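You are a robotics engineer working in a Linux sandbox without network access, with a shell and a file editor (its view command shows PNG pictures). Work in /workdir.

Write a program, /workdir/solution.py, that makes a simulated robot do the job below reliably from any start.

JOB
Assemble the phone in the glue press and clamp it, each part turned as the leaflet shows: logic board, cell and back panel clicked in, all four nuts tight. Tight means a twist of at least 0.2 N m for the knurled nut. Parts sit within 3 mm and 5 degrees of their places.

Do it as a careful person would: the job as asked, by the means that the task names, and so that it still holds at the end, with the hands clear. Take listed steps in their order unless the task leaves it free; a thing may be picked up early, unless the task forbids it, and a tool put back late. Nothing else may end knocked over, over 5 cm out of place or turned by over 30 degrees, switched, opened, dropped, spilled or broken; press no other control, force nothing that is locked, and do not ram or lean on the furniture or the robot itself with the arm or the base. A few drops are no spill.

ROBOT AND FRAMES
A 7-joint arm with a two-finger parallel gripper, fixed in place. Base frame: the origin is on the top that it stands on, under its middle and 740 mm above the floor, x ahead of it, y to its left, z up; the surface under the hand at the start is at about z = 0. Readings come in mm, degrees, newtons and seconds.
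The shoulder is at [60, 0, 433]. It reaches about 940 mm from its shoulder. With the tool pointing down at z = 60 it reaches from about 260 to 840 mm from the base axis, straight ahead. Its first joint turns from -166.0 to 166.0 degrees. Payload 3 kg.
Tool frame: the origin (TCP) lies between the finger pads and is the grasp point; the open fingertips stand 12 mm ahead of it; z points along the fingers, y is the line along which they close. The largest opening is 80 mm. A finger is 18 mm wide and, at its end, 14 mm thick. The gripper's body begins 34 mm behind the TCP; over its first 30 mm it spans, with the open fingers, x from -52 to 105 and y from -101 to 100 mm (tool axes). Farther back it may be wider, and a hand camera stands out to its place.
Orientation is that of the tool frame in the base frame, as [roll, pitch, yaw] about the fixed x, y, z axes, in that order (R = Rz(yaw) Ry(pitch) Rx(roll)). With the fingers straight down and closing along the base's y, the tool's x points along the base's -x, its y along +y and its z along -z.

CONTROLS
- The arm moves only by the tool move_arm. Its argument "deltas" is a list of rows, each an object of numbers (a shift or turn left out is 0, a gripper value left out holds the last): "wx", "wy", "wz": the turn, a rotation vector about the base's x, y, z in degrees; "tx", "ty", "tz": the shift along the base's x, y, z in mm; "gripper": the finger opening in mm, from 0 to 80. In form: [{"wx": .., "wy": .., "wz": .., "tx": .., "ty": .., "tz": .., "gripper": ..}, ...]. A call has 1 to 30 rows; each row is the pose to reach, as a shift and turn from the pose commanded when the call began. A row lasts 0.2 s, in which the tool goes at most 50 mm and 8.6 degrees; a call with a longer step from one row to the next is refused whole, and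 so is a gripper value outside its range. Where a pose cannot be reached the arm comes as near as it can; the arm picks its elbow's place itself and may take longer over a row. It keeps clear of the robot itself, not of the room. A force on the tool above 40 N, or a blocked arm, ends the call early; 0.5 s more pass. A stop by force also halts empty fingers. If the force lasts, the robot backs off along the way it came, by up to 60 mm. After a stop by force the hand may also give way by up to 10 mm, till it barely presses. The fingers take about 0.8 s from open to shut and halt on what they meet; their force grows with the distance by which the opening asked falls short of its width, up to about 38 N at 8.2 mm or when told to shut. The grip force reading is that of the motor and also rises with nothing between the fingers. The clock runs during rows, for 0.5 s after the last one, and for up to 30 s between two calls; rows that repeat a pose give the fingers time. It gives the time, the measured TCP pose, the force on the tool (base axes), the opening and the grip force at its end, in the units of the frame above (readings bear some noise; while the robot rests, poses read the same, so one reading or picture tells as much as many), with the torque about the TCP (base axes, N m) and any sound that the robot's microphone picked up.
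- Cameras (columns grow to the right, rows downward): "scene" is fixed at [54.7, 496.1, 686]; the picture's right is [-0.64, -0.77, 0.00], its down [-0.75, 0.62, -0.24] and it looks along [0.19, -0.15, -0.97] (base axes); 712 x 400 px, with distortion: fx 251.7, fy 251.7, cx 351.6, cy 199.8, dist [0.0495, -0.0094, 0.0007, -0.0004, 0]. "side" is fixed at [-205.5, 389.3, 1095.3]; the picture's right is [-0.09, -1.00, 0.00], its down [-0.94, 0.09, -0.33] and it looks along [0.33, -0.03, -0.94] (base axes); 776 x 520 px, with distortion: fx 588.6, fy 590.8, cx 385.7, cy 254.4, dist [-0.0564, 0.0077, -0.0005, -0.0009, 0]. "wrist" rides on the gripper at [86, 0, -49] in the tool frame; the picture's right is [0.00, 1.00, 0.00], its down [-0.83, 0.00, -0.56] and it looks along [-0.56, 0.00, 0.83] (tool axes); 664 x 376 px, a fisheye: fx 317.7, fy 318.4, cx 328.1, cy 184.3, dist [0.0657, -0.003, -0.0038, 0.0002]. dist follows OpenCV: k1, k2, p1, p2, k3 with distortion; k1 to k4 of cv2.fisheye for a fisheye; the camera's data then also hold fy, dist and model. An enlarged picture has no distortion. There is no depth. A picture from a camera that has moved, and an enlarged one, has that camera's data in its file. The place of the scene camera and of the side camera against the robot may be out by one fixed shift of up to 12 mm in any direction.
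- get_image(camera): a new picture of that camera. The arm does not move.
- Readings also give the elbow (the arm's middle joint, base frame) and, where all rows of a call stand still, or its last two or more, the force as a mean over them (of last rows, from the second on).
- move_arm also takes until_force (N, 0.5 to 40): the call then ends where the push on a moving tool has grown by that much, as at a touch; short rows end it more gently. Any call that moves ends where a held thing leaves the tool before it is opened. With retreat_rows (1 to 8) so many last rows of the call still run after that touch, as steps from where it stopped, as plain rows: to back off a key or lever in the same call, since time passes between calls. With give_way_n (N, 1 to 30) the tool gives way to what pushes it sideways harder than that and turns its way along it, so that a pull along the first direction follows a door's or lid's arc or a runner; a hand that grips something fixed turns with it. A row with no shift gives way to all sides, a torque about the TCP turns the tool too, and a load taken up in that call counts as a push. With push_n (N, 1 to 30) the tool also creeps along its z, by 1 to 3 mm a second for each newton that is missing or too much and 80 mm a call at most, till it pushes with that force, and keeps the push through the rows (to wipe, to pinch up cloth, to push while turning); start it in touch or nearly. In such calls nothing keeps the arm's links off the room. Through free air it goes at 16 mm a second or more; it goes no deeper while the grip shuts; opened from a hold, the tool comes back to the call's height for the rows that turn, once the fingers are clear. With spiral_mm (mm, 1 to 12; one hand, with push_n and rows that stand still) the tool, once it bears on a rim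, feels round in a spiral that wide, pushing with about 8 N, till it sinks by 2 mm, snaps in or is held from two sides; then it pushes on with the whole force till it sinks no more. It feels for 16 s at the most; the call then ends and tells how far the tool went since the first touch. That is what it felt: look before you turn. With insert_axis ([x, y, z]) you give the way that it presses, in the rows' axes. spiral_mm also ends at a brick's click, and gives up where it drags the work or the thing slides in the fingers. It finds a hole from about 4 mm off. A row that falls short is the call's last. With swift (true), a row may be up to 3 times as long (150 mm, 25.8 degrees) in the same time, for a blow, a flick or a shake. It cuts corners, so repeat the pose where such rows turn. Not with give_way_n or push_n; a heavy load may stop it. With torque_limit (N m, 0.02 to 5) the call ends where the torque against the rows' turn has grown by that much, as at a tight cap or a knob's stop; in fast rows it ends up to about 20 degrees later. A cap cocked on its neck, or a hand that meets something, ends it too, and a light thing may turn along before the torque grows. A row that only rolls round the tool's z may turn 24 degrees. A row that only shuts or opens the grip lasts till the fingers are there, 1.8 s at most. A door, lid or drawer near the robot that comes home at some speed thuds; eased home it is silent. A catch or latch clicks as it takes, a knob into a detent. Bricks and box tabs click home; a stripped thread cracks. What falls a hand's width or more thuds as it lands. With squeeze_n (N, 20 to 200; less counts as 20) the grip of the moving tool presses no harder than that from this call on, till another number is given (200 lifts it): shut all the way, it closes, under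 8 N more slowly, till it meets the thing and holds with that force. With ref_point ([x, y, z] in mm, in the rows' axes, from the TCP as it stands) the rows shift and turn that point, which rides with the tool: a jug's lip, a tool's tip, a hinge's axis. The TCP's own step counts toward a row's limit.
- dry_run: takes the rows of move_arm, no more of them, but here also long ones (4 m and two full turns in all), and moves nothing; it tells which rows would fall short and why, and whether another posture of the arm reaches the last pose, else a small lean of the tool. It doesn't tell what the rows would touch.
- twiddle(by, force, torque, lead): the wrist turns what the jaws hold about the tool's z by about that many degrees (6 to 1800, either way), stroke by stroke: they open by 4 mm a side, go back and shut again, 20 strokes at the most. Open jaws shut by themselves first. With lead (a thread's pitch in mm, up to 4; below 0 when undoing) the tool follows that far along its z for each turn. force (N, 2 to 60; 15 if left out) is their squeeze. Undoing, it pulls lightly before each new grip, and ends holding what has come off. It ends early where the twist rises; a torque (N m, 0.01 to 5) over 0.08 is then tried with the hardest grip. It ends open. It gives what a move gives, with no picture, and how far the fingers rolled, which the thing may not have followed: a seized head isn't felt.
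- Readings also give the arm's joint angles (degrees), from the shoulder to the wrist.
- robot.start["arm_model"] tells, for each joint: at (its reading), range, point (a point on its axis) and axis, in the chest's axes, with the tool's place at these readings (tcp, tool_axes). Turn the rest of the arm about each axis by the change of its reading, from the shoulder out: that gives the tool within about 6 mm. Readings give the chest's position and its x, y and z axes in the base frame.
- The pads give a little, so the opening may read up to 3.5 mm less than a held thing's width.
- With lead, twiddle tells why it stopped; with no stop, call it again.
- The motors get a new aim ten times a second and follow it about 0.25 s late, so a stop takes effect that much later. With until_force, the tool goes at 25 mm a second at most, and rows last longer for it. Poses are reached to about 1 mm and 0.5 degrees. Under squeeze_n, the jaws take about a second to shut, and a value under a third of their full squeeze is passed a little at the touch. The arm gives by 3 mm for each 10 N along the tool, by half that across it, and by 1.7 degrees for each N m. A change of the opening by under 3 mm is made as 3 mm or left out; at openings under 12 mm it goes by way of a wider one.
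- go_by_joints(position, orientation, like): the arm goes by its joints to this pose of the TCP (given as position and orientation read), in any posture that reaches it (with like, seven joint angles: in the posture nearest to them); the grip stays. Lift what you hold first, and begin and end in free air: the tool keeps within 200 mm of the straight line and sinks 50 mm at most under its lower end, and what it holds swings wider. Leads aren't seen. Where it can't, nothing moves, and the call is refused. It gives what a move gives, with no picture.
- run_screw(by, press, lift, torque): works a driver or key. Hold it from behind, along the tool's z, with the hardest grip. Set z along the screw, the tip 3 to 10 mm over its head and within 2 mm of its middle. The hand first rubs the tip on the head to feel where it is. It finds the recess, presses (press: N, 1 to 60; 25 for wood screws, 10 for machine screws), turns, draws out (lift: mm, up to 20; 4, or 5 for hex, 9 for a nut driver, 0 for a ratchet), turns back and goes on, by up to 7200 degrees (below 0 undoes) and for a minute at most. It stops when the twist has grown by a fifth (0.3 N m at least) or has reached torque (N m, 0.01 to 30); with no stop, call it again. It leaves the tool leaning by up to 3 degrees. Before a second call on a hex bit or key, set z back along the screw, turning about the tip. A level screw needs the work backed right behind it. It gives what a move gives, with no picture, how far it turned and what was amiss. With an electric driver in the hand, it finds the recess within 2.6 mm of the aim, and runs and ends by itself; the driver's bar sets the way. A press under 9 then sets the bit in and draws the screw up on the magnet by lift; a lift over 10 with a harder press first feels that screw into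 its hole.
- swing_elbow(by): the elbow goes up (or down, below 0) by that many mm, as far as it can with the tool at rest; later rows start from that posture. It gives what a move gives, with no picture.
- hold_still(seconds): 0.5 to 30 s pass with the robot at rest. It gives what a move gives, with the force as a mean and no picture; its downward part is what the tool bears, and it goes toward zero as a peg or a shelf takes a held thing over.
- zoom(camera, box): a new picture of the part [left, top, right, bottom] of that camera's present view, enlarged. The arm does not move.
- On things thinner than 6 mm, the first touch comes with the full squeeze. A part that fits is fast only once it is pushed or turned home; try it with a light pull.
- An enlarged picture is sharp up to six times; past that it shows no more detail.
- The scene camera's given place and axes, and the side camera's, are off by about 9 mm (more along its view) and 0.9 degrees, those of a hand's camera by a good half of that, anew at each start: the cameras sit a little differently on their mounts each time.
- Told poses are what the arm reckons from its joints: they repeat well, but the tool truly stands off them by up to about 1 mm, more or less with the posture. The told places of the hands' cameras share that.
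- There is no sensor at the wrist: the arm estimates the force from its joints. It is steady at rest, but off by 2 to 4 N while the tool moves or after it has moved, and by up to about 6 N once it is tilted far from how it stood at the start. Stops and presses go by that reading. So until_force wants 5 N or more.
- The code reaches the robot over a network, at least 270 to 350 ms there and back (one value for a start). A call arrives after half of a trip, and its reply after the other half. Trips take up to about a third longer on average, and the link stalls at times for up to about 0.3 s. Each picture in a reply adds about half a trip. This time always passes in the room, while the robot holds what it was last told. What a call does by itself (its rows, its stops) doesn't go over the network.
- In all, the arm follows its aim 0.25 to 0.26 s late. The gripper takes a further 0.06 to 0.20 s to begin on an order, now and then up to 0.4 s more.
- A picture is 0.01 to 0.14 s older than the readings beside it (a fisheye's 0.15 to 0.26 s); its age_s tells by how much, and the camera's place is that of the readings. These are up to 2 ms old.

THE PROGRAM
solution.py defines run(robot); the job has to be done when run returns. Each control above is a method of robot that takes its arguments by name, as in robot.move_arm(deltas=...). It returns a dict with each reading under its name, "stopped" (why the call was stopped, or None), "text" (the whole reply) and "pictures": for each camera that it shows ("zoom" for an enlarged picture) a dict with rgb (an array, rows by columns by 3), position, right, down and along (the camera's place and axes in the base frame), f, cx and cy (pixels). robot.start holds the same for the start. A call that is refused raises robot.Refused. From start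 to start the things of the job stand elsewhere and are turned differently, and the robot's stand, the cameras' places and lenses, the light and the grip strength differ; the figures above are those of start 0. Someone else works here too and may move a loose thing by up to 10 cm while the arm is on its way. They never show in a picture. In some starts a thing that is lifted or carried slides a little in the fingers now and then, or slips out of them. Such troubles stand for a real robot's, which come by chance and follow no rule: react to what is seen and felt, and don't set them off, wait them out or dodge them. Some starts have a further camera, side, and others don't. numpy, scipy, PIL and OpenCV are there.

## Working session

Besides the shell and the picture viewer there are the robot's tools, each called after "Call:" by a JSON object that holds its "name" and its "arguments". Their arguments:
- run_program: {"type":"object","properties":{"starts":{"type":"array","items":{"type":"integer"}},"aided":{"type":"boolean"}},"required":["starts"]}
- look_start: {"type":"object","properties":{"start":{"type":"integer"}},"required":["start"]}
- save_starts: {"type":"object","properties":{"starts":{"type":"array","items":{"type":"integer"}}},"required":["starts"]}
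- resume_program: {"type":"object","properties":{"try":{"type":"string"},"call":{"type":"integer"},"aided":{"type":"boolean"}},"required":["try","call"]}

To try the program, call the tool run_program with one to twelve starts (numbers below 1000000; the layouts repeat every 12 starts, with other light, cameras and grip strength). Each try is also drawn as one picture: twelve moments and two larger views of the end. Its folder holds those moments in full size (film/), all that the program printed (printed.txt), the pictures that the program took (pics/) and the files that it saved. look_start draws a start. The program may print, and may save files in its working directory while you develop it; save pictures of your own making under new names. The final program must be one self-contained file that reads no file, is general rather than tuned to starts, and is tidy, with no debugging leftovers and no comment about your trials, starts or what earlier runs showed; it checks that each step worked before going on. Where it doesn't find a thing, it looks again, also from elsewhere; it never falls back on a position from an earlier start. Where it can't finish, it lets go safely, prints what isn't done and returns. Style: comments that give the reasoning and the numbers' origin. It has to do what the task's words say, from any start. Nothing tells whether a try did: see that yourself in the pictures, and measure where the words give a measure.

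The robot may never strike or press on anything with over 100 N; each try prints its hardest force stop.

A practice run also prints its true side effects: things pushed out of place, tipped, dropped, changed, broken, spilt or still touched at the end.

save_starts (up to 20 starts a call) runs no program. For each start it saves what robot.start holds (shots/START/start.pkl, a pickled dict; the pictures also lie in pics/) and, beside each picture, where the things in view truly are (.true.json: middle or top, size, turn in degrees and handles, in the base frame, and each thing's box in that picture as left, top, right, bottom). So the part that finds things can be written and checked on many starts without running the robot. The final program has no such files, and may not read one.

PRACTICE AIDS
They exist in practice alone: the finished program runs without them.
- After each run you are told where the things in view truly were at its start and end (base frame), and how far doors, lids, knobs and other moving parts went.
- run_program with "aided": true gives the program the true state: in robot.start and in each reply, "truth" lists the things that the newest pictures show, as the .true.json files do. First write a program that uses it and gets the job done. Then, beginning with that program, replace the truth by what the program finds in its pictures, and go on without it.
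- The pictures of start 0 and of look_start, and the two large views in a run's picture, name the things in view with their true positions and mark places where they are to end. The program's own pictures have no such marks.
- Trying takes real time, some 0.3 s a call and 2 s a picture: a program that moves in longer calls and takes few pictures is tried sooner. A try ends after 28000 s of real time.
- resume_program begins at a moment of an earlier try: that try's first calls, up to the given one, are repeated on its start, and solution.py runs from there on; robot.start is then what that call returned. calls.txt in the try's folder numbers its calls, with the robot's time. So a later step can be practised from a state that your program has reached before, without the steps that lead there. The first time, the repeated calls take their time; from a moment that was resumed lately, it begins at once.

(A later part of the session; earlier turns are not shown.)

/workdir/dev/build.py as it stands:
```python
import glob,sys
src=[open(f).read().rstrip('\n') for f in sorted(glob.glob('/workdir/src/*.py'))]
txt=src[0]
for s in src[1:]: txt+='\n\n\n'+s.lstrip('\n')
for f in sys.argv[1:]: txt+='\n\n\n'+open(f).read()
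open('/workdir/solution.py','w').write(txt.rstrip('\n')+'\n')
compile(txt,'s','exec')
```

```bash
cd /workdir && python3 dev/build.py
n=$(grep -n "no free route" runs/039_start92/log.txt | head -1 | cut -d: -f1); sed -n "$((n-8)),$((n+45))p" runs/039_start92/log.txt | sed 's/sup\[.*\]\/[0-9]* //' | cut -c1-190; grep -c "" runs/039_start92/log.txt; grep "== done" runs/039_start92/log.txt | tail -2; grep "FOUND\|merit 0.[2-9]" runs/039_start92/log.txt | tail -12 | cut -c1-170
```

```text
 778   1457  !REFUSED go_by_joints it found no way there; nothing [-47.9, -5.5, 5.6, 171.0, -34.7, 26.4, -157.9] [-131.   22.   61.  172.  -76.   32. -153.] [ 184. -152.  125.]
 779   1459  !REFUSED go_by_joints it found no way there; nothing [-46.7, -8.4, 5.3, 171.5, -31.3, 28.4, -160.8] [-131.   22.   61.  172.  -76.   32. -153.] [ 184. -152.  125.]
 780   1460  !REFUSED go_by_joints it found no way there; nothing [-45.6, -11.1, 4.9, 171.8, -28.6, 30.6, -163.1] [-131.   22.   61.  172.  -76.   32. -153.] [ 184. -152.  125.]
 780   1460  !REFUSED go_by_joints it found no way there; nothing [-45.6, -11.1, 4.9, 171.8, -28.6, 30.6, -163.1] [  -4.   30.  -37.  166. -110.  -13.  -91.] [184. -62. 100.]
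 781   1462  !REFUSED go_by_joints it found no way there; nothing [-44.4, -13.7, 4.3, 171.9, -26.3, 32.8, -165.1] [  -4.   30.  -37.  166. -110.  -13.  -91.] [184. -62. 100.]
 782   1464  !REFUSED go_by_joints it found no way there; nothing [-43.3, -16.2, 3.8, 171.9, -24.4, 35.2, -166.8] [  -4.   30.  -37.  166. -110.  -13.  -91.] [184. -62. 100.]
 783   1466  !REFUSED go_by_joints it found no way there; nothing [-42.4, -18.7, 3.4, 172.0, -22.9, 37.5, -168.2] [  -4.   30.  -37.  166. -110.  -13.  -91.] [184. -62. 100.]
 784   1467  !REFUSED go_by_joints it found no way there; nothing [-39.8, -21.0, 0.8, 171.8, -22.8, 40.2, -168.6] [  -4.   30.  -37.  166. -110.  -13.  -91.] [184. -62. 100.]
 784   1467 ! put raised Trouble('no free route was found')
 785   1469 put
 785   1469  way_to_put -> cost 10.8 lean 16 drop 0.0 q [ -25   32  -18  162 -119   -4  -83] 
 785   1469  !REFUSED go_by_joints it found no way there; nothing [-39.8, -20.9, 0.8, 171.8, -22.8, 40.1, -168.6] [  16.   27.  -29.  158. -133.  -21.  -39.] [229.  16. 125.]
 786   1470  !REFUSED go_by_joints it found no way there; nothing [-37.6, -23.2, -1.4, 171.5, -22.8, 42.7, -168.8] [  16.   27.  -29.  158. -133.  -21.  -39.] [229.  16. 125.]
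 787   1472  !REFUSED go_by_joints it found no way there; nothing [-35.3, -25.5, -3.6, 171.1, -23.0, 45.5, -169.0] [  16.   27.  -29.  158. -133.  -21.  -39.] [229.  16. 125.]
 788   1473  !REFUSED go_by_joints it found no way there; nothing [-34.8, -27.7, -3.8, 170.8, -22.2, 48.0, -169.9] [  16.   27.  -29.  158. -133.  -21.  -39.] [229.  16. 125.]
 789   1475  !REFUSED go_by_joints it found no way there; nothing [-34.3, -29.6, -4.0, 170.4, -21.6, 50.4, -170.5] [  16.   27.  -29.  158. -133.  -21.  -39.] [229.  16. 125.]
 789   1475  !REFUSED go_by_joints it found no way there; nothing [-34.3, -29.6, -4.0, 170.4, -21.6, 50.4, -170.5] [  22.   20.  -33.  158. -146.  -25.  -24.] [229.  16. 160.]
 790   1477  !REFUSED go_by_joints it found no way there; nothing [-33.9, -31.5, -4.1, 169.9, -21.0, 52.6, -171.2] [  22.   20.  -33.  158. -146.  -25.  -24.] [229.  16. 160.]
 791   1478  !REFUSED go_by_joints it found no way there; nothing [-33.6, -33.3, -4.2, 169.3, -20.5, 55.0, -171.8] [  22.   20.  -33.  158. -146.  -25.  -24.] [229.  16. 160.]
 792   1481  ! go_by_joints the held thing left the tool; the commanded pose is now the measured one ['heard: thud'] [ 313.  -186.8  315.2] [-0.9 -2.8 -0.2] gap 0.00
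 792   1481 ! put raised Trouble('it has slipped out of the fingers')
 793   1482 seek nut [ 316.16 -198.48  295.57]
 797   1486  locate -> [795, 797] [ 315. -195.   12.] [ 297. -175.   -6.] t128 merit -0.00 TRUE [ 687 -441   13] t90 y165 
 801   1494  leads [799, 801]
 801   1494   locate -> [799, 801] [ 238. -138.   16.] [ 243. -158.   29.] t48 merit 0.01 TRUE [ 687 -441   13] t90 y165 
 801   1494   locate -> [799, 801] [ 215. -138.   16.] [ 213. -152.   27.] t33 merit 0.00 TRUE [ 687 -441   13] t90 y165 
 801   1494  leads -> [] [10s]
 805   1508  leads [803, 805]
 805   1508   locate -> [803, 805] [ 471. -244.   16.] [ 462. -240.   30.] t66 merit 0.05 TRUE [ 687 -441   13] t90 y165 
 805   1508   locate -> [803, 805] [210. -66.  16.] [214. -73.  29.] t125 merit 0.01 TRUE [ 687 -441   13] t90 y165 
 805   1508  leads -> [] [11s]
 809   1524  leads [807, 809]
 809   1524   locate -> [807, 809] [ 515. -235.   16.] [ 494. -227.   15.] t90 merit 0.00 TRUE [ 687 -441   13] t90 y165 
 809   1524   locate -> [807, 809] [ 467. -245.   16.] [ 468. -247.   33.] t111 merit 0.05 TRUE [ 687 -441   13] t90 y165 
 809   1524   locate -> [807, 809] [500. -63.  16.] [490. -68.  31.] t112 merit 0.00 TRUE [ 687 -441   13] t90 y165 
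 809   1524   locate -> [807, 809] [ 494. -105.   16.] [482. -94.  35.] t158 merit 0.00 TRUE [ 687 -441   13] t90 y165 
 809   1524   locate -> [807, 809] [ 482. -290.   16.] [ 465. -288.   33.] t91 merit 0.10 TRUE [ 687 -441   13] t90 y165 
 809   1524   locate -> [807, 809] [ 497. -274.   16.] [ 479. -261.   25.] t100 merit 0.00 TRUE [ 687 -441   13] t90 y165 
 809   1524   locate -> [807, 809] [ 478. -226.   16.] [ 463. -239.   18.] t93 merit 0.01 TRUE [ 687 -441   13] t90 y165 
 809   1524   locate -> [807, 809] [483. -48.  16.] [477. -58.  34.] t153 merit 0.00 TRUE [ 687 -441   13] t90 y165 
 809   1524  leads -> [[465.0, -288.0, 33.0]] [24s]
 813   1553  locate -> [811, 813] [ 465. -288.   33.] [ 465. -286.   50.] t93 merit 0.03 TRUE [ 687 -441   13] t90 y165 
 834   1589  leads [816, 818, 820, 822, 824, 826, 828, 830, 832, 834]
 834   1589   locate -> [816, 818, 820, 822, 824, 826, 828, 830, 832, 834] [507. -40.  16.] [510. -39.  12.] t68 merit 0.00 TRUE [ 687 -441   13] t90 y165 
 834   1589   locate -> [816, 818, 820, 822, 824, 826, 828, 830, 832, 834] [ 488. -285.   16.] [ 468. -275.   26.] t99 merit 0.03 TRUE [ 687 -441   13] t90 y165 
 834   1589   locate -> [816, 818, 820, 822, 824, 826, 828, 830, 832, 834] [ 487. -214.   16.] [ 482. -233.   32.] t114 merit 0.00 TRUE [ 687 -441   13] t90 y165 
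 834   1589   locate -> [816, 818, 820, 822, 824, 826, 828, 830, 832, 834] [ 489. -308.   16.] [ 466. -294.   18.] t80 merit 0.01 TRUE [ 687 -441   13] t90 y165 
 834   1589   locate -> [816, 818, 820, 822, 824, 826, 828, 830, 832, 834] [ 486. -238.   16.] [ 468. -252.   22.] t99 merit 0.02 TRUE [ 687 -441   13] t90 y165 
 834   1589   locate -> [816, 818, 820, 822, 824, 826, 828, 830, 832, 834] [ 508. -322.   16.] [ 490. -311.   11.] t112 merit 0.00 TRUE [ 687 -441   13] t90 y165 
 834   1589   locate -> [816, 818, 820, 822, 824, 826, 828, 830, 832, 834] [490. -86.  16.] [470. -97.  20.] t64 merit 0.00 TRUE [ 687 -441   13] t90 y165 
 834   1589   locate -> [816, 818, 820, 822, 824, 826, 828, 830, 832, 834] [491. -98.  16.] [471. -98.  19.] t63 merit 0.00 TRUE [ 687 -441   13] t90 y165 
 834   1589   locate -> [816, 818, 820, 822, 824, 826, 828, 830, 832, 834] [ 491. -263.   16.] [ 465. -253.   20.] t80 merit 0.01 TRUE [ 687 -441   13] t90 y165 
 834   1589   locate -> [816, 818, 820, 822, 824, 826, 828, 830, 832, 834] [ 484. -125.   16.] [ 481. -123.   35.] t112 merit 0.00 TRUE [ 687 -441   13] t90 y165 
 834   1589   locate -> [816, 818, 820, 822, 824, 826, 828, 830, 832, 834] [ 506. -276.   16.] [ 485. -274.   26.] t68 merit 0.00 TRUE [ 687 -441   13] t90 y165 
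2367
 760   1418 == done nut in its place real 1965 cpu 254
1536   3342 == done nut in its place real 5748 cpu 2630
3027   7248   locate -> [3005, 3007, 3009, 3011, 3013, 3015, 3017, 3019, 3021, 3023] [-32. 472. 108.] [-19. 453. 118.] t28 merit 0.54 TRUE [ 687 -441   13] t90 y165 
3027   7248   locate -> [3005, 3007, 3009, 3011, 3013, 3015, 3017, 3019, 3021, 3023] [-26. 484. 117.] [-27. 460. 114.] t28 merit 0.53 TRUE [ 687 -441   13] t90 y165 
3027   7248   locate -> [3005, 3007, 3009, 3011, 3013, 3015, 3017, 3019, 3021, 3023] [-20. 477.  98.] [-22. 461. 117.] t144 merit 0.51 TRUE [ 687 -441   13] t90 y165 
3097   7422   locate -> [3061, 3063, 3065, 3067, 3069, 3071, 3073, 3075, 3078, 3080, 3082, 3084, 3087, 3089, 3091, 3093, 3095, 3097] [-239. -131.   16.] [-232. -136.   32
3127   7505   locate -> [3105, 3107, 3109, 3111, 3113, 3115, 3117, 3119, 3121, 3123] [-91. 281.  47.] [-104.  275.   34.] t68 merit 0.30 TRUE [ 687 -441   13] t90 y165 
3127   7505   locate -> [3105, 3107, 3109, 3111, 3113, 3115, 3117, 3119, 3121, 3123] [260. 488. 101.] [275. 479. 112.] t145 merit 0.58 TRUE [ 687 -441   13] t90 y165 
3205   7697   locate -> [3165, 3167, 3169, 3171, 3173, 3175, 3177, 3179, 3182, 3184, 3186, 3188, 3190, 3192, 3194, 3196, 3198, 3200] [-240. -129.   16.] [-228. -136.   33
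3235   7778   locate -> [3213, 3215, 3217, 3219, 3221, 3223, 3225, 3227, 3229, 3231] [-90. 280.  47.] [-110.  272.   38.] t74 merit 0.33 TRUE [ 687 -441   13] t90 y165 
3235   7778   locate -> [3213, 3215, 3217, 3219, 3221, 3223, 3225, 3227, 3229, 3231] [259. 487. 101.] [278. 482. 112.] t26 merit 0.45 TRUE [ 687 -441   13] t90 y165 
3309   7971   locate -> [3269, 3271, 3273, 3275, 3277, 3279, 3281, 3283, 3286, 3288, 3290, 3292, 3294, 3296, 3298, 3300, 3302, 3304] [-240. -129.   16.] [-230. -134.   34
3347   8075   locate -> [3321, 3323, 3325, 3327, 3329, 3331, 3333, 3335, 3337, 3339] [-31. 473. 108.] [-20. 453. 118.] t29 merit 0.58 TRUE [ 687 -441   13] t90 y165 
3347   8075   locate -> [3321, 3323, 3325, 3327, 3329, 3331, 3333, 3335, 3337, 3339] [-25. 485. 118.] [-30. 463. 112.] t27 merit 0.52 TRUE [ 687 -441   13] t90 y165 
```

View /workdir/runs/039_start92/film.png

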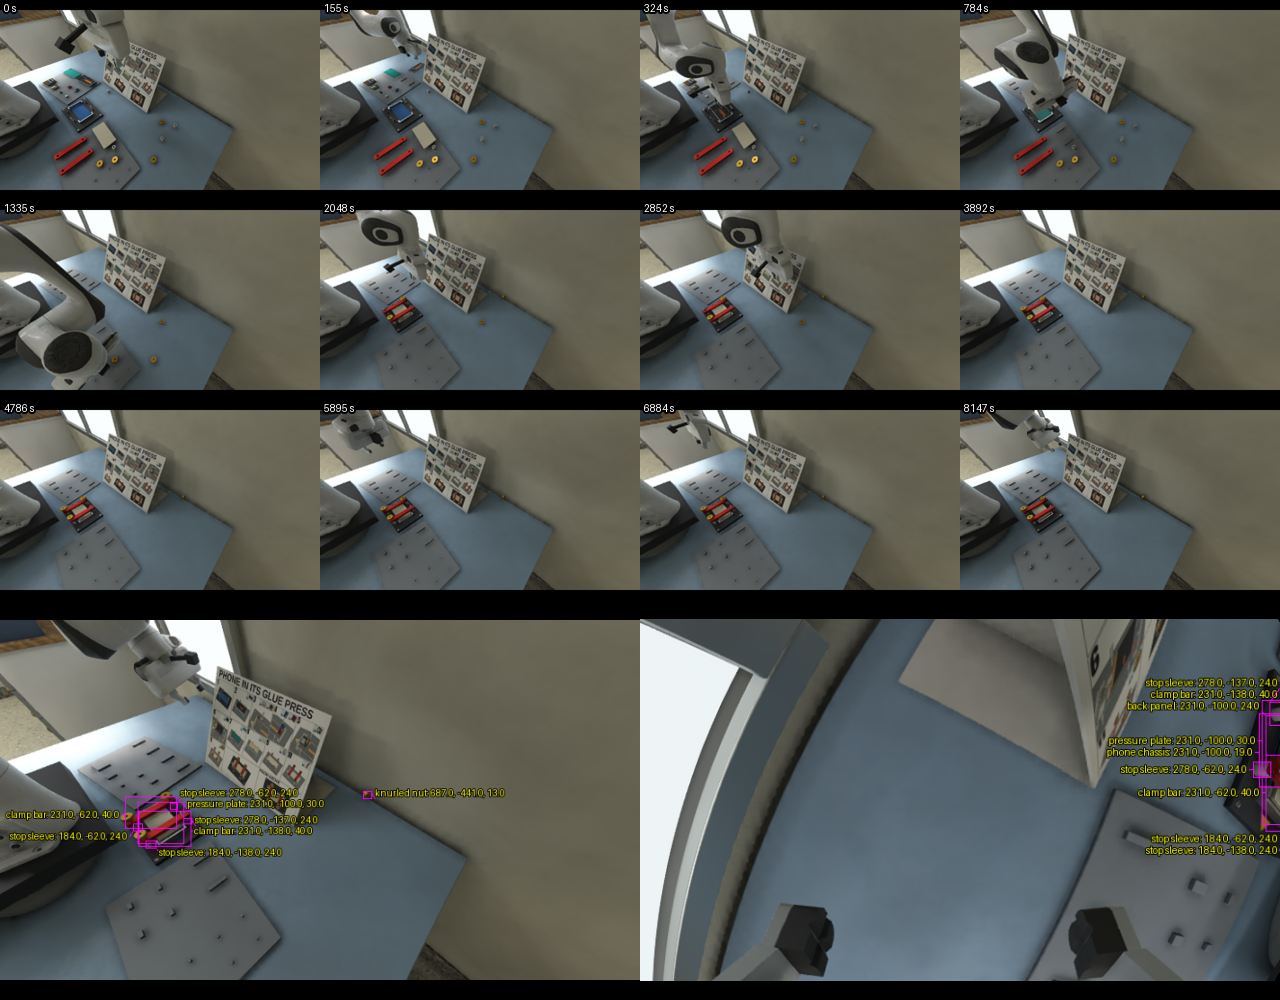

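```bash
cd /workdir && wc -l src/* solution.py && cat src/l_job.py
```

```text
    77 src/a_geom.py
   234 src/b_shape.py
    78 src/c_fit.py
   187 src/d_things.py
   131 src/e_arm.py
   239 src/f_find.py
   130 src/f_stray.py
   197 src/g_room.py
   140 src/h_pilot.py
   287 src/i_plan.py
   261 src/j_scout.py
   354 src/k_hands.py
    90 src/l_job.py
  2429 solution.py
  4834 total
# ----------------------------------------------------------------------------
# The job.
# ----------------------------------------------------------------------------


class Job:
    def __init__(self, robot):
        self.arm, self.room = Arm(robot), Room(robot.start)
        self.pilot = Pilot(self.arm, self.room)
        self.scout = Scout(self.pilot)
        self.hands = Hands(self.scout)
        self.to_do = [(f"{kind.name} in its place", self.build_in, kind, seat) for kind, seat in STEPS]
        # Tightening one nut may ease another, so the round is made twice.
        self.to_do += [("nut tight", self.tighten, seat) for kind, seat in STEPS if kind is NUT] * 2

    def seated(self, seat):
        return next((thing for thing in self.room.things if thing.seat is seat), None)

    def build_in(self, kind, seat):
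        room, hands = self.room, self.hands
        while not self.seated(seat):
            if not self.pilot.held:
                if len(room.of(kind)) < kind.count:
                    self.scout.seek(kind)
                # One that has fallen comes first, for it may lie on the seat.
                loose = [thing for thing in room.of(kind) if thing.seat is None]
                loose = [thing for thing in loose if thing.stray] or loose
                if len(loose) > 1:
                    loose.sort(key=lambda thing: hands.planner.way_to_take(thing, room.press @ seat)[0].cost)
                hands.take(loose[0], seat)
            elif not hands.put(seat):
                hands.set_aside(room.press @ seat)
                raise Trouble("it has to be taken another way")
        hands.make_fast(self.seated(seat))

    def tighten(self, seat):
        self.hands.tighten(self.seated(seat))

    def recover(self):
        """Get clear after a step has failed, and note a load that is gone."""
        arm, pilot = self.arm, self.pilot
        if self.hands.latest:
            self.hands.planner.failed.append(self.hands.latest.tool)
        if pilot.held and not self.hands.holds():
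            thing, pilot.held = pilot.held, None
            thing.place = arm.tcp @ pilot.hold
            self.scout.miss(thing)
        if not pilot.held and arm.gap > 3:
            arm.grip(min(80, arm.gap + OPEN_TO_LEAVE))
        arm.feel(shifted(arm.tcp, UP * max(0, CARRY + 30 - arm.tcp[2, 3])), 5, 15)

    def work(self):
        while self.to_do:
            name, step, *details = self.to_do[0]
            for attempt in range(16):
                try:
                    step(*details)
                    break
                except (Trouble, self.arm.robot.Refused) as trouble:
                    print(f"{name}: {trouble}")
                    self.recover()
            else:
                raise Trouble(f"gave up on: {name}")
            self.to_do.pop(0)
            self.hands.start_afresh()

    def finish(self):
        """Let go of what is held, and take the hand up and away."""
        try:
            if self.pilot.held:
                self.hands.set_aside()
        except Trouble:
            self.hands.let_go()
        self.arm.move(shifted(self.arm.aim, UP * max(0, 180 - self.arm.aim[2, 3])), step=25)


def run(robot):
    job = Job(robot)
    try:
        # The leaflet is 270 mm high, and the hand may start beside it.
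        job.arm.move(shifted(job.arm.aim, UP * max(0, 380 - job.arm.aim[2, 3])))
        job.scout.survey(robot.start["pictures"].values())
        job.work()
    except (Trouble, robot.Refused) as trouble:
        print(trouble)
    try:
        job.finish()
    except (Trouble, robot.Refused) as trouble:
        print(trouble)
    print("Not done: " + ", ".join(step[0] for step in job.to_do) if job.to_do else "Done.")
```

```bash
cd /workdir && cat src/j_scout.py
```

```text
# ----------------------------------------------------------------------------
# Finding out where everything is.
# ----------------------------------------------------------------------------


class Scout:
    def __init__(self, pilot):
        self.pilot, self.arm, self.room = pilot, pilot.arm, pilot.room
        self.last_seen = None   # the pose that a missing thing had
        self.overview = []      # the newest pictures of the whole table

    def press_from_above(self, spots):
        """A picture of the press and its pose in it, looked for round each spot in turn."""
        for spot in spots:
            if not self.pilot.go_to_see(spot, 440):
                continue
            for _, guess in search(PRESS, self.pilot.look(spot, 560), spot, 560, 0, 2):
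                view = self.pilot.look(guess[:3, 3], 320)
                place, support = find_press(view, guess[:3, 3], 320)
                if support > 0.45:
                    # The arrow is the only light patch on the dark base.
                    ends = [apply(place, at_height(patch_points(rect(5, 8, x)), BASE_TOP)) for x in (-77, 77)]
                    light = [sample(view.rgb, view.project(end)).mean() for end in ends]
                    return view, place @ pose(yaw=180 * (light[1] > light[0]))
        raise Trouble("the press was not found")

    def leaflet_from_above(self):
        """A picture of the leaflet and its pose. It is the one tall thing on the table."""
        press = self.room.press
        for x in (0, 100, -100):
            middle = apply(press, (x, 270, 135))
            if self.pilot.go_to_see(middle, 440, 15, cost=lambda tool: (inv(press) @ tool @ MOUNT)[1, 3] / 100):
                view = self.pilot.look(middle, 700)
                score, place = find_leaflet(view, press)
                if score > 0.4:
                    return view, place
        raise Trouble("the leaflet was not found")

    def calibrate_camera(self):
        """Look at the press from four sides: where it seems to move, the camera is off on its mount."""
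        views, places, tried = [], [], []

        def sameness(tool):
            return max((tool[:2, 0] @ other[:2, 0] for other in tried), default=0) * 6

        for distance, slant in ((260, 15), (200, 15), (220, 30), (200, 15)) * 2:
            middle = apply(self.room.press, (0, 0, 20))
            if len(views) < 4 and self.pilot.go_to_see(middle, distance, slant, (0,), sameness):
                tried.append(self.arm.tcp)
                view = self.pilot.look(middle, 230)
                place, support = find_press(view, middle, 260)
                if support > 0.78:
                    views.append(view)
                    places.append(place @ pose(yaw=180 * (place[:2, 0] @ self.room.press[:2, 0] < 0)))
                    self.arm.fix, press, _ = calibrate(views, places)
                    self.room.set_press(pose(*press[:3, 3], yaw_of(press)))
        if len(views) < 2:
            raise Trouble("the wrist camera does not show the press clearly")

    def survey(self, pictures):
        """Find the press, the leaflet and all the parts. The start's pictures only tell where to look first."""
        hints = sorted((hit for picture in pictures for hit in search(PRESS, View(picture), (300, 0), 1800, 0, 2)),
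                       key=lambda hit: -hit[0])
        view, press = self.press_from_above([place[:3, 3] for _, place in hints[:3]] + [
            apply(pose(yaw=yaw), (450, 0, 0)) for yaw in (0, 40, -40, 80, -80, 120, -120)])
        self.arm.fix, press, _ = calibrate([view], [press])
        self.room.set_press(pose(*press[:2, 3], 0, yaw_of(press)))
        view, leaflet = self.leaflet_from_above()
        self.room.set_leaflet(leaflet, 20)
        self.calibrate_camera()
        self.scan(0)
        view.camera = view.told @ self.arm.fix
        leaflet, support = fit(LEAFLET, leaflet, [view] + self.overview, (6, 6, 0.5, 0.2, 0.2, 1.5), self.room.stand)
        self.room.set_leaflet(leaflet, 4 if support > 0.6 else 10)
        for kind in KINDS:
            # Of the turns that look alike, take the one that is laid out as it is to be built in.
            self.room.things += [Thing(kind, kind.likest(place, self.room.press)) for place in self.take_stock(kind)]
        for shape, slots in TRAYS:
            self.find_tray(shape, slots)

    def find_tray(self, shape, slots):
        """Look for the tray under each of its three largest parts, for one of them may have been moved."""
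        guesses = [pose(*thing.place[:2, 3], 0, yaw_of(thing.place)) @ pose(-x, -y)
                   for kind, x, y in slots[:3] for thing in self.room.of(kind)]
        spread, screen = (3, 3, 0.1, 0.02, 0.02, 1), self.room.screen()
        place, support = surest([(None, 0)] + [fit(shape, one, self.overview, spread, screen, 0, 1) for one in guesses])
        if support > 0.35:
            self.room.trays.add(shape, pose(*place[:2, 3], 0, yaw_of(place)))

    def scan(self, attempt):
        """Pictures of the table, which is 1300 x 830 mm with the press near its middle; each attempt from elsewhere."""
        columns = (-400, -200, 0, 200, 400) if attempt % 2 == 0 else (-500, -300, -100, 100, 300, 500)
        rows = (190, -80) if attempt % 2 == 0 else (260, 30, -200)
        self.overview = []
        for k, x in enumerate(columns):
            for y in rows[::(-1) ** k]:
                spot = apply(self.room.press, (x, y, 10))
                if self.pilot.go_to_see(spot, 330, 15 * min(attempt, 2), (15, 30)):
                    self.overview.append(self.pilot.look(spot, 430))

    def take_stock(self, kind):
        """The places of the things of a kind that the overview shows as laid out, and that are not yet known."""
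        others = self.room.screen()

        def doubt(place):
            middle = apply(place, kind.middle)
            if any(norm((middle - thing.middle)[:2]) < 0.6 * min(kind.size[:2]) for thing in self.room.of(kind)):
                return 0
            # What seems to lie on the press, a block or another thing may be a detail of that.
            return 0.6 if TRAY_TOP + 1 < others.heights(middle[None])[0] < 100 else 1

        return sightings(kind, self.overview, self.room.walls(), doubt)

    def miss(self, thing):
        self.room.things.remove(thing)
        self.last_seen = thing.place

    def seek(self, kind):
        """Find a missing thing: where it was, then farther and farther round there, then on the whole table."""
        room, last, self.last_seen, refuted = self.room, self.last_seen, None, []

        def is_at(point):
            if any(norm(point - other) < 12 for other in refuted):
                return False
            views = self.views_of(point, 200, 2.4 * kind.radius + 60)
            place, worth = self.locate(kind, point, views)
            if 0.05 < worth < 0.3:
                # It may lie just beyond the search's reach. Or its edges run along known ones: then a clean fit counts.
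                place, worth = surest([(place, worth), self.locate(kind, apply(place, kind.middle), views)])
                worth += max(0, judge(kind, place, views, room.screen(), (1, 1, 1, 2, 2, 2), 2)[1] - 0.5)
            if worth > 0.3:
                room.things.append(Thing(kind, kind.likest(place, room.press if last is None else last), True))
            elif worth < 0.15:
                refuted.append(point)
            return worth > 0.3

        if last is not None:
            near = apply(last, kind.middle)
            near[2] = min(near[2], room.screen().heights(near[None])[0] + 12, STUD_TOP)
            if is_at(near):
                return
            for field in (240, 330, 440):
                if any(map(is_at, self.leads(kind, self.views_of(np.r_[near[:2], 10], field + 20, field)))):
                    return
        for attempt in range(3):
            self.scan(attempt)
            if (any(is_at(apply(place, kind.middle)) for place in self.take_stock(kind))
                    or any(map(is_at, self.leads(kind, self.overview)))):
                return
        raise Trouble(f"no {kind.name} was found")

    def locate(self, kind, point, views, *without):
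        views = [view for view in views if view.inside(view.project(point), 10)]
        if not views:
            return None, 0
        return locate(kind, point, 20 + kind.radius / 4, views,
                      self.room.screen(*without), self.room.known(*without))

    def leads(self, kind, views):
        """The few points at which wide pictures most likely show a missing thing."""
        known, points, found = self.room.known(), [], []
        for _, point in sorted((hit for view in views for hit in suspects(kind, view, known, RAIL_TOP)),
                               key=lambda hit: -hit[0]):
            if len(points) < 4 + 2 * len(views) and all(norm(point - other) > 12 for other in points):
                points.append(point)
                found.append(self.locate(kind, point, views))
        return [apply(place, kind.middle) for place, worth in sorted(found, key=lambda f: -f[1])[:4] if worth > 0.08]

    def views_of(self, point, distance, field):
        """Pictures of the point along two lines of sight, with little turning of the hand."""
        views = []

        def cost(tool):
            sight = unit((tool @ MOUNT)[:3, 3] - point)
            return (norm(turn_between(tool, self.arm.tcp)) / 20 + self.pilot.dice.random() / 2
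                    + 4 * any(unit(view.eye - point) @ sight > 0.93 for view in views))

        for slant in (15, 30):
            if self.pilot.go_to_see(point, distance, slant, cost=cost):
                views.append(self.pilot.look(point, field))
        return views

    def measure(self, thing, views):
        """Update a loose thing's pose from close pictures. False if they, or the newest, do not show it."""
        kind, screen = thing.kind, self.room.screen(thing)
        newest, views = views[-1:], showing(views, thing.summit, screen)
        if not views:
            return False
        best = (judge(kind, thing.place, views, screen, (2, 2, 2, 4, 4, 4), 4) if thing.stray else
                examine(kind, thing.place, views, screen, 0.7 if kind.period else 0.83))
        # A right pose is mostly surer than 0.8. Lettering, glare or two long edges can trap the fit at a wrong one.
        if best[1] < 0.82 and not thing.stray:
            for _, guess in search(kind, views[-1], thing.middle, 2 * kind.radius + 40, kind.level, 2):
                best = better(best, examine(kind, guess, views, screen, 0), 0.04)
        best = self.rethink(thing, best, views)
        flat = kind.levelled(best[0])
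        if norm(turn_between(flat, best[0])) < 3:
            # It lies flat, so at one of the known levels.
            levels = np.r_[self.room.press[2, 3] + np.r_[0, TRAY_TOP, RAIL_TOP], screen.heights(apply(flat, kind.skin))]
            rises, own = levels - kind.lowest(flat), np.abs(flat[2, :3])
            best = better(judge(kind, shifted(flat, UP * rises[np.abs(rises).argmin()]), views, screen,
                                np.r_[2 - 1.6 * own, 0.3 + 1.7 * own], 4), best)
        place, sure = best
        if sure < (0.33 if thing.stray else 0.45) or fit(kind.shape, place, newest, (0.3,) * 6, screen, 0)[1] < 0.35:
            return False
        thing.place = kind.likest(place, thing.place)
        return True

    def rethink(self, thing, best, views):
        """The finding; or, if it is doubtful, a clearly surer one from a search round it at every attitude."""
        if best[1] < 0.7 and len(views) > 1:
            guess, worth = self.locate(thing.kind, thing.middle, views, thing)
            if worth > 0.3:
                guess = thing.kind.likest(guess, thing.place)
                return better(best, judge(thing.kind, guess, views, self.room.screen(thing), (1, 1, 1, 2, 2, 2), 2))
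        return best

    def measure_press(self, views, inside):
        """Update the press's pose from close pictures, with `inside` by the chassis in it. False if unclear."""
        room = self.room
        chassis = room.of(CHASSIS)[0] if inside else None
        shape, seat = (CHASSIS.shape, chassis.seat) if inside else (PRESS.shape, np.eye(4))
        place, support = fit(shape, room.press @ seat, views, (1, 1, 0.5, 0.1, 0.1, 0.4),
                             room.screen(chassis or PRESS), 0.7, 4)
        if support > 0.45:
            room.set_press(pose(*(place @ inv(seat))[:3, 3], yaw_of(place)))
        return support > 0.45

    def find_press_again(self):
        _, place = self.press_from_above([self.room.press[:3, 3]])
        self.room.set_press(pose(*place[:2, 3], self.room.press[2, 3], yaw_of(place)))

    def measure_hold(self):
        """Update how the held thing sits in the fingers."""
        pilot, kind = self.pilot, self.pilot.held.kind
        place = self.arm.tcp @ pilot.hold
        view = self.arm.look(apply(place, kind.middle), 2.4 * kind.radius + 16)
        place, sure = find_held(kind, place, self.arm.tcp @ twist((0, 0, TIP - 2)), view)
        if sure > 0.35:
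            pilot.hold = kind.likest(inv(self.arm.tcp) @ place, pilot.hold)
        return sure > 0.35

    def tie_heights(self, rise):
        """The fingertips found the press that much higher than the pictures did: so is the camera, then."""
        self.arm.fix = twist(MOUNT[2, :3] * -rise) @ self.arm.fix
        self.room.set_press(shifted(self.room.press, UP * rise))

    def bare_spots(self, thing):
        """Spots on the table, well within its edges, with room for the thing and the hand; the best first."""
        room, radius, found = self.room, thing.kind.radius, []
        grid = apply(room.press, np.dstack(np.meshgrid(np.arange(-590, 590, 4), np.arange(-320, 400, 4), [0])))
        spots, bare = grid[::4, ::4].reshape(-1, 3), 4 * bareness(self.overview, grid)[::4, ::4].ravel()
        reach = np.linalg.norm(spots[:, :2] - room.chain.shoulder[:2], axis=1)
        space = np.min([bare, room.screen(thing).distance(spots + 10 * UP, 200) - 20,
                        room.walls().distance(spots + 70 * UP, 200) - 70], axis=0) - radius
        costs = (np.abs(reach - 480) / 100 - np.minimum(space, 60) / 30
                 + np.linalg.norm(spots - self.arm.tcp[:3, 3], axis=1) / 300)
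        for k in np.argsort(costs):
            if space[k] > 2 and 280 < reach[k] < 740 and all(norm(spots[k] - spot) > 55 for spot in found):
                found.append(spots[k])
        return found[:12]
```

```bash
cd /workdir && cat src/k_hands.py
```

```text
# ----------------------------------------------------------------------------
# Taking, putting, pressing and turning.
# ----------------------------------------------------------------------------


def differ(a, b, mm, degrees):
    return norm(a[:3, 3] - b[:3, 3]) > mm or norm(turn_between(a, b)) > degrees


def tips_height(tool):
    return apply(tool, [(-9, 0, TIP), (9, 0, TIP)])[:, 2].min()


class Hands:
    def __init__(self, scout):
        self.scout, self.pilot, self.arm, self.room = scout, scout.pilot, scout.arm, scout.room
        self.planner = Planner(self.room)
        self.width = 0.0        # of the held thing between the pads
        self.start_afresh()

    def start_afresh(self):
        self.latest = None      # the way last tried
        self.chanced = False    # whether the thing has once been left where it fell
        self.fumbles = 0        # how often the fingers have failed to take it where it lies
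        self.planner.failed = []

    def hover(self, way):
        if way.tool is None:
            raise Trouble("the hand has no room there")
        self.latest = way
        goal = shifted(way.tool, way.back)
        if not self.pilot.travel(goal, self.room.chain.solve([goal], way.joints)[0][0]):
            raise Trouble("no free route was found")

    def peek(self, way, point, field):
        """A list with a picture from beside the way's hover pose, if there is room for one."""
        there = self.pilot.go_to_peek(point, shifted(way.tool, way.back), way.joints)
        return [self.pilot.look(point, field)] if there else []

    def holds(self):
        return abs(self.arm.gap - (self.width - 1)) < 2.5       # the pads give by about 1 mm

    def check_hold(self):
        if not self.holds():
            raise Trouble("it is no longer in the fingers")

    def take(self, thing, seat):
        """Pick the thing up; if it can be done, in such a way that it can be put in the seat."""
        field, views, goal = 2.4 * thing.kind.radius + 40, [], self.room.press @ seat
        for _ in range(5):
            way, self.width = self.planner.way_to_take(thing, goal)
            if way.tool is None:
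                way, self.width = self.planner.way_to_take(thing)
            if way.tool is None and len(views) > 1 or self.fumbles >= (2 if thing.stray else 4):
                self.drag(thing)
                raise Trouble("it had to be dragged clear")
            planned = thing.place
            if way.tool is None:
                views = self.scout.views_of(thing.middle, 200, field)
            else:
                self.arm.grip(self.width + OPEN_TO_TAKE)
                if len(views) < 2:
                    views += self.peek(way, thing.middle, field)
                    if self.scout.measure(thing, views) and differ(planned, thing.place, 6, 10):
                        continue
                self.hover(way)
                views.append(self.pilot.look(thing.middle, field))
            if not self.scout.measure(thing, views[-3:]):
                # It may have been moved between the pictures.
                views, planned = views[-1:], np.eye(4)
                if not self.scout.measure(thing, views):
                    self.scout.miss(thing)
                    raise Trouble("it is not where it was seen")
            if self.fell_home(thing, seat):
                return
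            if self.latest is way and not differ(planned, thing.place, 6, 10):
                way = self.planner.taker(thing, self.width)(0, thing.place @ inv(planned) @ way.tool, way.joints)
                if way.tool is not None:
                    return self.grasp(thing, way)
        self.fumble(thing, "no way was found to take it")

    def fumble(self, thing, why):
        self.fumbles += 1
        if thing.stray:         # it may have toppled
            self.scout.miss(thing)
        raise Trouble(why)

    def fell_home(self, thing, seat):
        """Take a thing that has fallen into its seat, or all but, as put there; but not twice running."""
        kind, off = thing.kind, inv(self.room.press @ seat) @ thing.place
        near = (norm(off[:2, 3]) < 4 and abs(off[2, 3]) < 5 and tilt_of(off) < 35
                and abs(wrap(yaw_of(off), kind.period or 1)) < 8)
        if near and not self.chanced:
            thing.place, thing.seat, self.chanced = self.room.press @ seat, seat, True
        return thing.seat is not None

    def grasp(self, thing, way):
        arm, back = self.arm, unit(way.back)
        arm.move(shifted(way.tool, 30 * back), step=15, rest=0)
        if not arm.feel(shifted(way.tool, 5 * back), 4) and not arm.settle(way.tool, back, 0.6):
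            if thing.stray and tips_height(way.tool) < thing.kind.lowest(thing.place) + 2.5 and thing.kind.top < 4.4:
                arm.feel(shifted(arm.aim, -1.5 * UP), 0.5)      # a thin thing is only caught right at the floor
        if norm(arm.tcp[:3, 3] - way.tool[:3, 3]) > 2:
            arm.move(shifted(way.tool, way.back), step=10)
            self.fumble(thing, "the fingers met something beside it")
        arm.grip(0)
        if not self.holds():
            arm.grip(self.width + OPEN_TO_TAKE)
            arm.move(shifted(way.tool, way.back), step=10)
            self.fumble(thing, "the fingers did not shut on it")
        self.pilot.held, self.pilot.hold, self.fumbles = thing, inv(arm.tcp) @ thing.place, 0
        arm.move(shifted(arm.aim, way.back), step=10)
        self.check_hold()

    def drag(self, thing):
        """With the fingertips on it, draw a thing that can't be taken to where it can. It is then to be found anew."""
        points = apply(thing.place, thing.kind.skin)
        top = points[np.linalg.norm((points - thing.middle)[:, :2], axis=1) < 9, 2].max()
        spot, leeway = pose(*thing.middle[:2], top, yaw_of(thing.place)), np.full(2, min(10, thing.kind.radius))
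        for shift in self.planner.drags(thing)[:24:3]:
            way = self.planner.way_to_touch(spot, thing, leeway, shift)
            if way.tool is not None:
                self.slide(way, shift, 3)
                thing.place = shifted(thing.place, shift)
                break
        self.scout.miss(thing)
        self.start_afresh()

    def release(self, way, place, seat=None):
        thing, self.pilot.held = self.pilot.held, None
        thing.place, thing.seat = place, seat
        self.arm.grip(self.width + OPEN_TO_LEAVE)
        self.arm.move(shifted(self.arm.aim, way.back), step=10)

    def put(self, seat):
        """Put the held thing in its seat. False if that can't be done the way it is held."""
        arm, pilot, room, thing = self.arm, self.pilot, self.room, self.pilot.held
        inside = seat[2, 3] == FLOOR
        mouth = RIM if inside else STUD_TOP if thing.kind in (SLEEVE, BAR, NUT) else GUIDE_TOP
        views, jams = [], 0
        for _ in range(8):
            self.check_hold()
            way = self.planner.way_to_put(thing, pilot.hold, self.width, room.press @ seat)
            if way.tool is None:
                return False
            spot, hold = apply(room.press, seat[:3, 3] * (0.7, 0.7, 1)), pilot.hold
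            planned = inv(room.press) @ way.tool @ hold
            views = views or self.peek(way, spot, 170)
            self.hover(way)
            self.check_hold()
            if not self.scout.measure_hold():
                return False
            if differ(hold, pilot.hold, 3, 5):
                continue
            if not self.scout.measure_press(views + [pilot.look(spot, 170)], inside):
                self.scout.find_press_again()
                views = []
                continue
            # After a jam, aim a little aside, by turns to all sides.
            tool = shifted(room.press @ planned @ inv(pilot.hold), pose(yaw=137 * jams)[:3, 0] * 0.3 * max(0, jams - 1))
            above = max(0, mouth + 1.5 - seat[2, 3] - way.drop)
            if not arm.feel(shifted(tool, UP * (above + 3)), 5) and not arm.settle(shifted(tool, UP * above), UP, 0.3):
                if above:
                    arm.feel(shifted(arm.aim, -UP * (above + (not way.drop))), 2)
            self.check_hold()
            # A part that clicks rests up to 2.7 mm high till then. A nut beside its stud hangs on it 2.9 mm high.
            if arm.tcp[2, 3] - tool[2, 3] < (3.5 if thing.kind in CLICK_FITS else 2):
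                self.release(way, room.press @ seat, seat)
                return True
            jams += 1
            arm.move(shifted(tool, way.back), step=10)
        return False

    def set_aside(self, goal=None):
        """Put the held thing down, where it lay or on a bare spot, so that it can be taken anew for the goal."""
        thing, hold = self.pilot.held, self.pilot.hold
        origin = thing.place
        if least_tip(thing.kind, inv(hold)[None])[0] > 12:
            return self.tip_over()
        for place in self.places_aside(thing):
            way = self.planner.way_to_put(thing, hold, self.width, place)
            thing.place, thing.stray = place, thing.stray or place is not origin
            useful = way.cost < 14 and (goal is None or self.planner.way_to_take(thing, goal)[0].cost < 18)
            thing.place = origin
            if useful and self.set_down(way):
                return
        self.tip_over()

    def tip_over(self):
        """Set the held thing down as nearly the right way up as the hand can; it is to be found anew as it falls."""
        thing = self.pilot.held
        for spot in self.scout.bare_spots(thing):
            way = self.planner.way_to_tip(thing, self.pilot.hold, self.width, spot)
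            if way.tool is not None and self.set_down(way):
                return self.scout.miss(thing)
        raise Trouble("no place was found to put it down")

    def set_down(self, way):
        """Lower the held thing by feel, for a bare spot may be on a tray, and let go. False if nothing bears it."""
        self.hover(way)
        borne = (self.arm.feel(shifted(way.tool, UP * (TRAY_TOP + 4)), 5)
                 or self.arm.feel(shifted(way.tool, -UP * 5 * (not way.drop)), 1.5) or way.drop > 0)
        if borne:
            self.release(way, shifted(self.arm.tcp @ self.pilot.hold, -UP * way.drop))
        else:
            self.lift_off(way)
        return borne

    def places_aside(self, thing):
        """The thing's rails, if it came from there; then bare spots, with it facing the arm as the press does."""
        def bearing(point):
            return np.degrees(np.arctan2(*(point - self.room.chain.shoulder)[1::-1]))

        if not thing.stray:
            yield thing.place
        for spot in self.scout.bare_spots(thing):
            yaw = yaw_of(self.room.press) + bearing(spot) - bearing(self.room.press[:3, 3])
            yield from (pose(*spot, yaw + turn) for turn in ((0, 45, -45) if thing.kind.period else (0,)))

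    def let_go(self):
        """Lower the held thing till it touches, wherever that is, and let go."""
        self.arm.feel(shifted(self.arm.aim, -UP * self.arm.aim[2, 3]), 4)
        self.release(Way(0, None, None, 60 * UP, 0), self.arm.tcp @ self.pilot.hold)

    def inspect(self, thing, views, least):
        """How the thing lies against its seat, as a pose in the press's axes. None if that is less sure or far off."""
        kind, seat, screen = thing.kind, self.room.press @ thing.seat, self.room.screen(thing)
        best = better(*(judge(kind, seat @ pose(yaw=yaw), views, screen, (1.5, 1.5, 0.7, 2, 2, 3), 4)
                        for yaw in (0, 180)))
        if best[1] < 0.45 and len(views) > 1:
            best = surest([best, examine(kind, seat, views, screen)])
        place, sure = self.scout.rethink(thing, best, views)
        off = inv(seat) @ place
        near = norm(off[:2, 3]) < 7 and tilt_of(off) < 40 and abs(wrap(yaw_of(off), kind.period or 1)) < 20
        return off if sure > least and near else None

    def look_into_press(self, thing):
        """Inspect the thing from two sides."""
        views = self.scout.views_of(thing.middle, 170, max(90, 2.4 * thing.kind.radius + 30))
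        self.scout.measure_press(views, thing.seat[2, 3] == FLOOR)
        off = self.inspect(thing, views, 0.4)
        if off is None:
            self.scout.miss(thing)
            raise Trouble("it does not lie in its seat")
        return off

    def way_onto(self, thing, height, drag=np.zeros(3)):
        """The way to set the shut fingertips on a built-in thing, which is to be that high in the press."""
        leeway = np.minimum(thing.kind.size[:2] / 2 + 2, 10) * (thing.kind in LOOSE_FITS) + 2
        return self.planner.way_to_touch(self.room.press @ pose(*thing.seat[:2, 3], height),
                                         None if thing.kind is CHASSIS else thing, leeway, drag)

    def touch(self, way):
        self.arm.grip(0)
        self.hover(way)
        if not self.arm.feel(shifted(way.tool, 5 * UP), 5):
            self.arm.feel(shifted(way.tool, -6 * UP), 0.5)

    def slide(self, way, shift, step):
        """Draw along what the fingertips come down on: they grip it better than it grips what it lies on."""
        self.touch(way)
        start = self.arm.aim
        self.arm.move(start, start, shifted(start, shift), step=step, rest=2, push_n=4, until_force=20)
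        self.arm.move(shifted(way.tool, (self.arm.aim - start)[:3, 3] * (1, 1, 0) + way.back), step=15)

    def lift_off(self, way):
        self.arm.move(shifted(way.tool, way.back), step=15)

    def stands_proud(self, thing):
        """Whether the fingertips find the thing higher than it would be in its seat."""
        top = FLOOR if thing.kind is CHASSIS else max(RIM, thing.seat[2, 3] + thing.kind.top)
        way = self.way_onto(thing, top + 2)
        self.touch(way)
        proud = tips_height(self.arm.tcp) - self.room.press[2, 3] - top
        self.lift_off(way)
        if thing.kind is CHASSIS and abs(proud) < 2:
            self.scout.tie_heights(proud)
            return False
        return proud > (0.8 if thing.kind in LOOSE_FITS else 1.5)       # a rib is 2.3 mm high

    def clicks(self, thing):
        """Press the thing home, no harder than it takes. True if it clicks, or is found to be down already."""
        arm, snaps, top = self.arm, self.arm.snaps, thing.seat[2, 3] + thing.kind.top
        way = self.way_onto(thing, top - 0.3)
        self.touch(way)
        for force in (12, 19, 27, 35):
            if arm.snaps == snaps:
                # The arm gives by 0.3 mm for each newton.
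                arm.move(shifted(arm.aim, -UP * (0.3 * force + 5)), step=0.7, until_force=force)
        proud = tips_height(arm.tcp) - self.room.press[2, 3] - top
        self.lift_off(way)
        return arm.snaps > snaps or proud < 0.6         # it rests 1.4 mm high till it clicks

    def rub(self, thing, off, count):
        """Drag a thing that rests on a rib or a wall toward its seat, so that it falls in."""
        toward = -off[:3, 3] * (1, 1, 0)
        # If the pictures' way has failed twice, try all round.
        drag = self.room.press[:3, :3] @ (unit(toward) * (norm(toward) + 1) if count % 3 < 2 and norm(toward) > 0.3
                                          else 2 * pose(yaw=137 * count)[:3, 0])
        top = FLOOR if thing.kind is CHASSIS else max(RIM, thing.seat[2, 3] + thing.kind.top)
        self.slide(self.way_onto(thing, top + 2, drag), drag, 0.5)

    def make_fast(self, thing):
        """See that the thing lies in its seat, and press it home if it is one that clicks."""
        kind = thing.kind
        # From one picture only a clear fit counts: two long edges alone make a wrong one half sure.
        off = self.inspect(thing, [self.pilot.look(thing.middle, 2.4 * kind.radius + 30)], 0.6)
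        for count in range(9):
            if off is None or count:
                off = self.look_into_press(thing)
            if kind in (SLEEVE, BAR, NUT):      # threaded on its stud, it can be nowhere else
                return
            if count:
                self.rub(thing, off, count - 1)
            if self.clicks(thing) if kind in CLICK_FITS else not self.stands_proud(thing):
                return
        self.scout.miss(thing)
        raise Trouble("it does not go home")

    def turn(self, nut, stroke, **limit):
        """Make a stroke on the nut and go back with open fingers. The angle made, and whether the twist ended it."""
        arm = self.arm
        arm.grip(0)
        self.check_hold()
        arm.move(*(shifted(tool, -UP * k * 7.5 / 360) for k, tool in enumerate(stroke) if k), **limit)  # 1 mm pitch
        angle, stopped = norm(turn_between(stroke[0], arm.tcp)), "torque" in (arm.reply["stopped"] or "")
        nut.turned += angle
        arm.grip(self.width + OPEN_TO_TAKE)
        arm.move(*stroke[:max(1, int(angle / 7.5)):3][::-1], turn=24, swift=True)
        if angle < 10 and not stopped:
            raise Trouble("the hand can't turn that way")
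        return angle, stopped

    def tighten(self, nut):
        """Turn the nut down till three grips in a row meet the twist at once, and then as far as the pads hold it.

        The weakest grip slides under 20 N, which is 0.26 N m at the nut's rim; the strongest is half as strong again.
        """
        way, stroke = self.planner.way_to_turn(nut)
        before, stops, self.width = nut.turned, 0, NUT.size[0]
        self.arm.grip(self.width + OPEN_TO_TAKE)
        self.hover(way)
        if self.arm.feel(way.tool, 4):
            raise Trouble("the fingers met something beside the nut")
        while stops < (3 if nut.turned > 5.5 * 360 else 10):       # an early stop is likely to be noise
            if nut.turned > before + 11 * 360:
                raise Trouble("the nut turns without getting tight")
            # The reading is noisy, so the limit is well over the 0.2 N m asked; but once the
            # thread's 6.2 turns are used up, it must be one at which a weak grip does not slip.
            angle, stopped = self.turn(nut, stroke, torque_limit=0.33 if nut.turned < 7.5 * 360 else 0.23)
            stops = 0 if not stopped else stops + 1 if angle < 40 else 1
        self.turn(nut, stroke[:7])      # the twist builds up within these 45 degrees, whatever the reading says
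        nut.place = shifted(self.room.press @ nut.seat, -6.2 * UP)
        self.lift_off(way)
```

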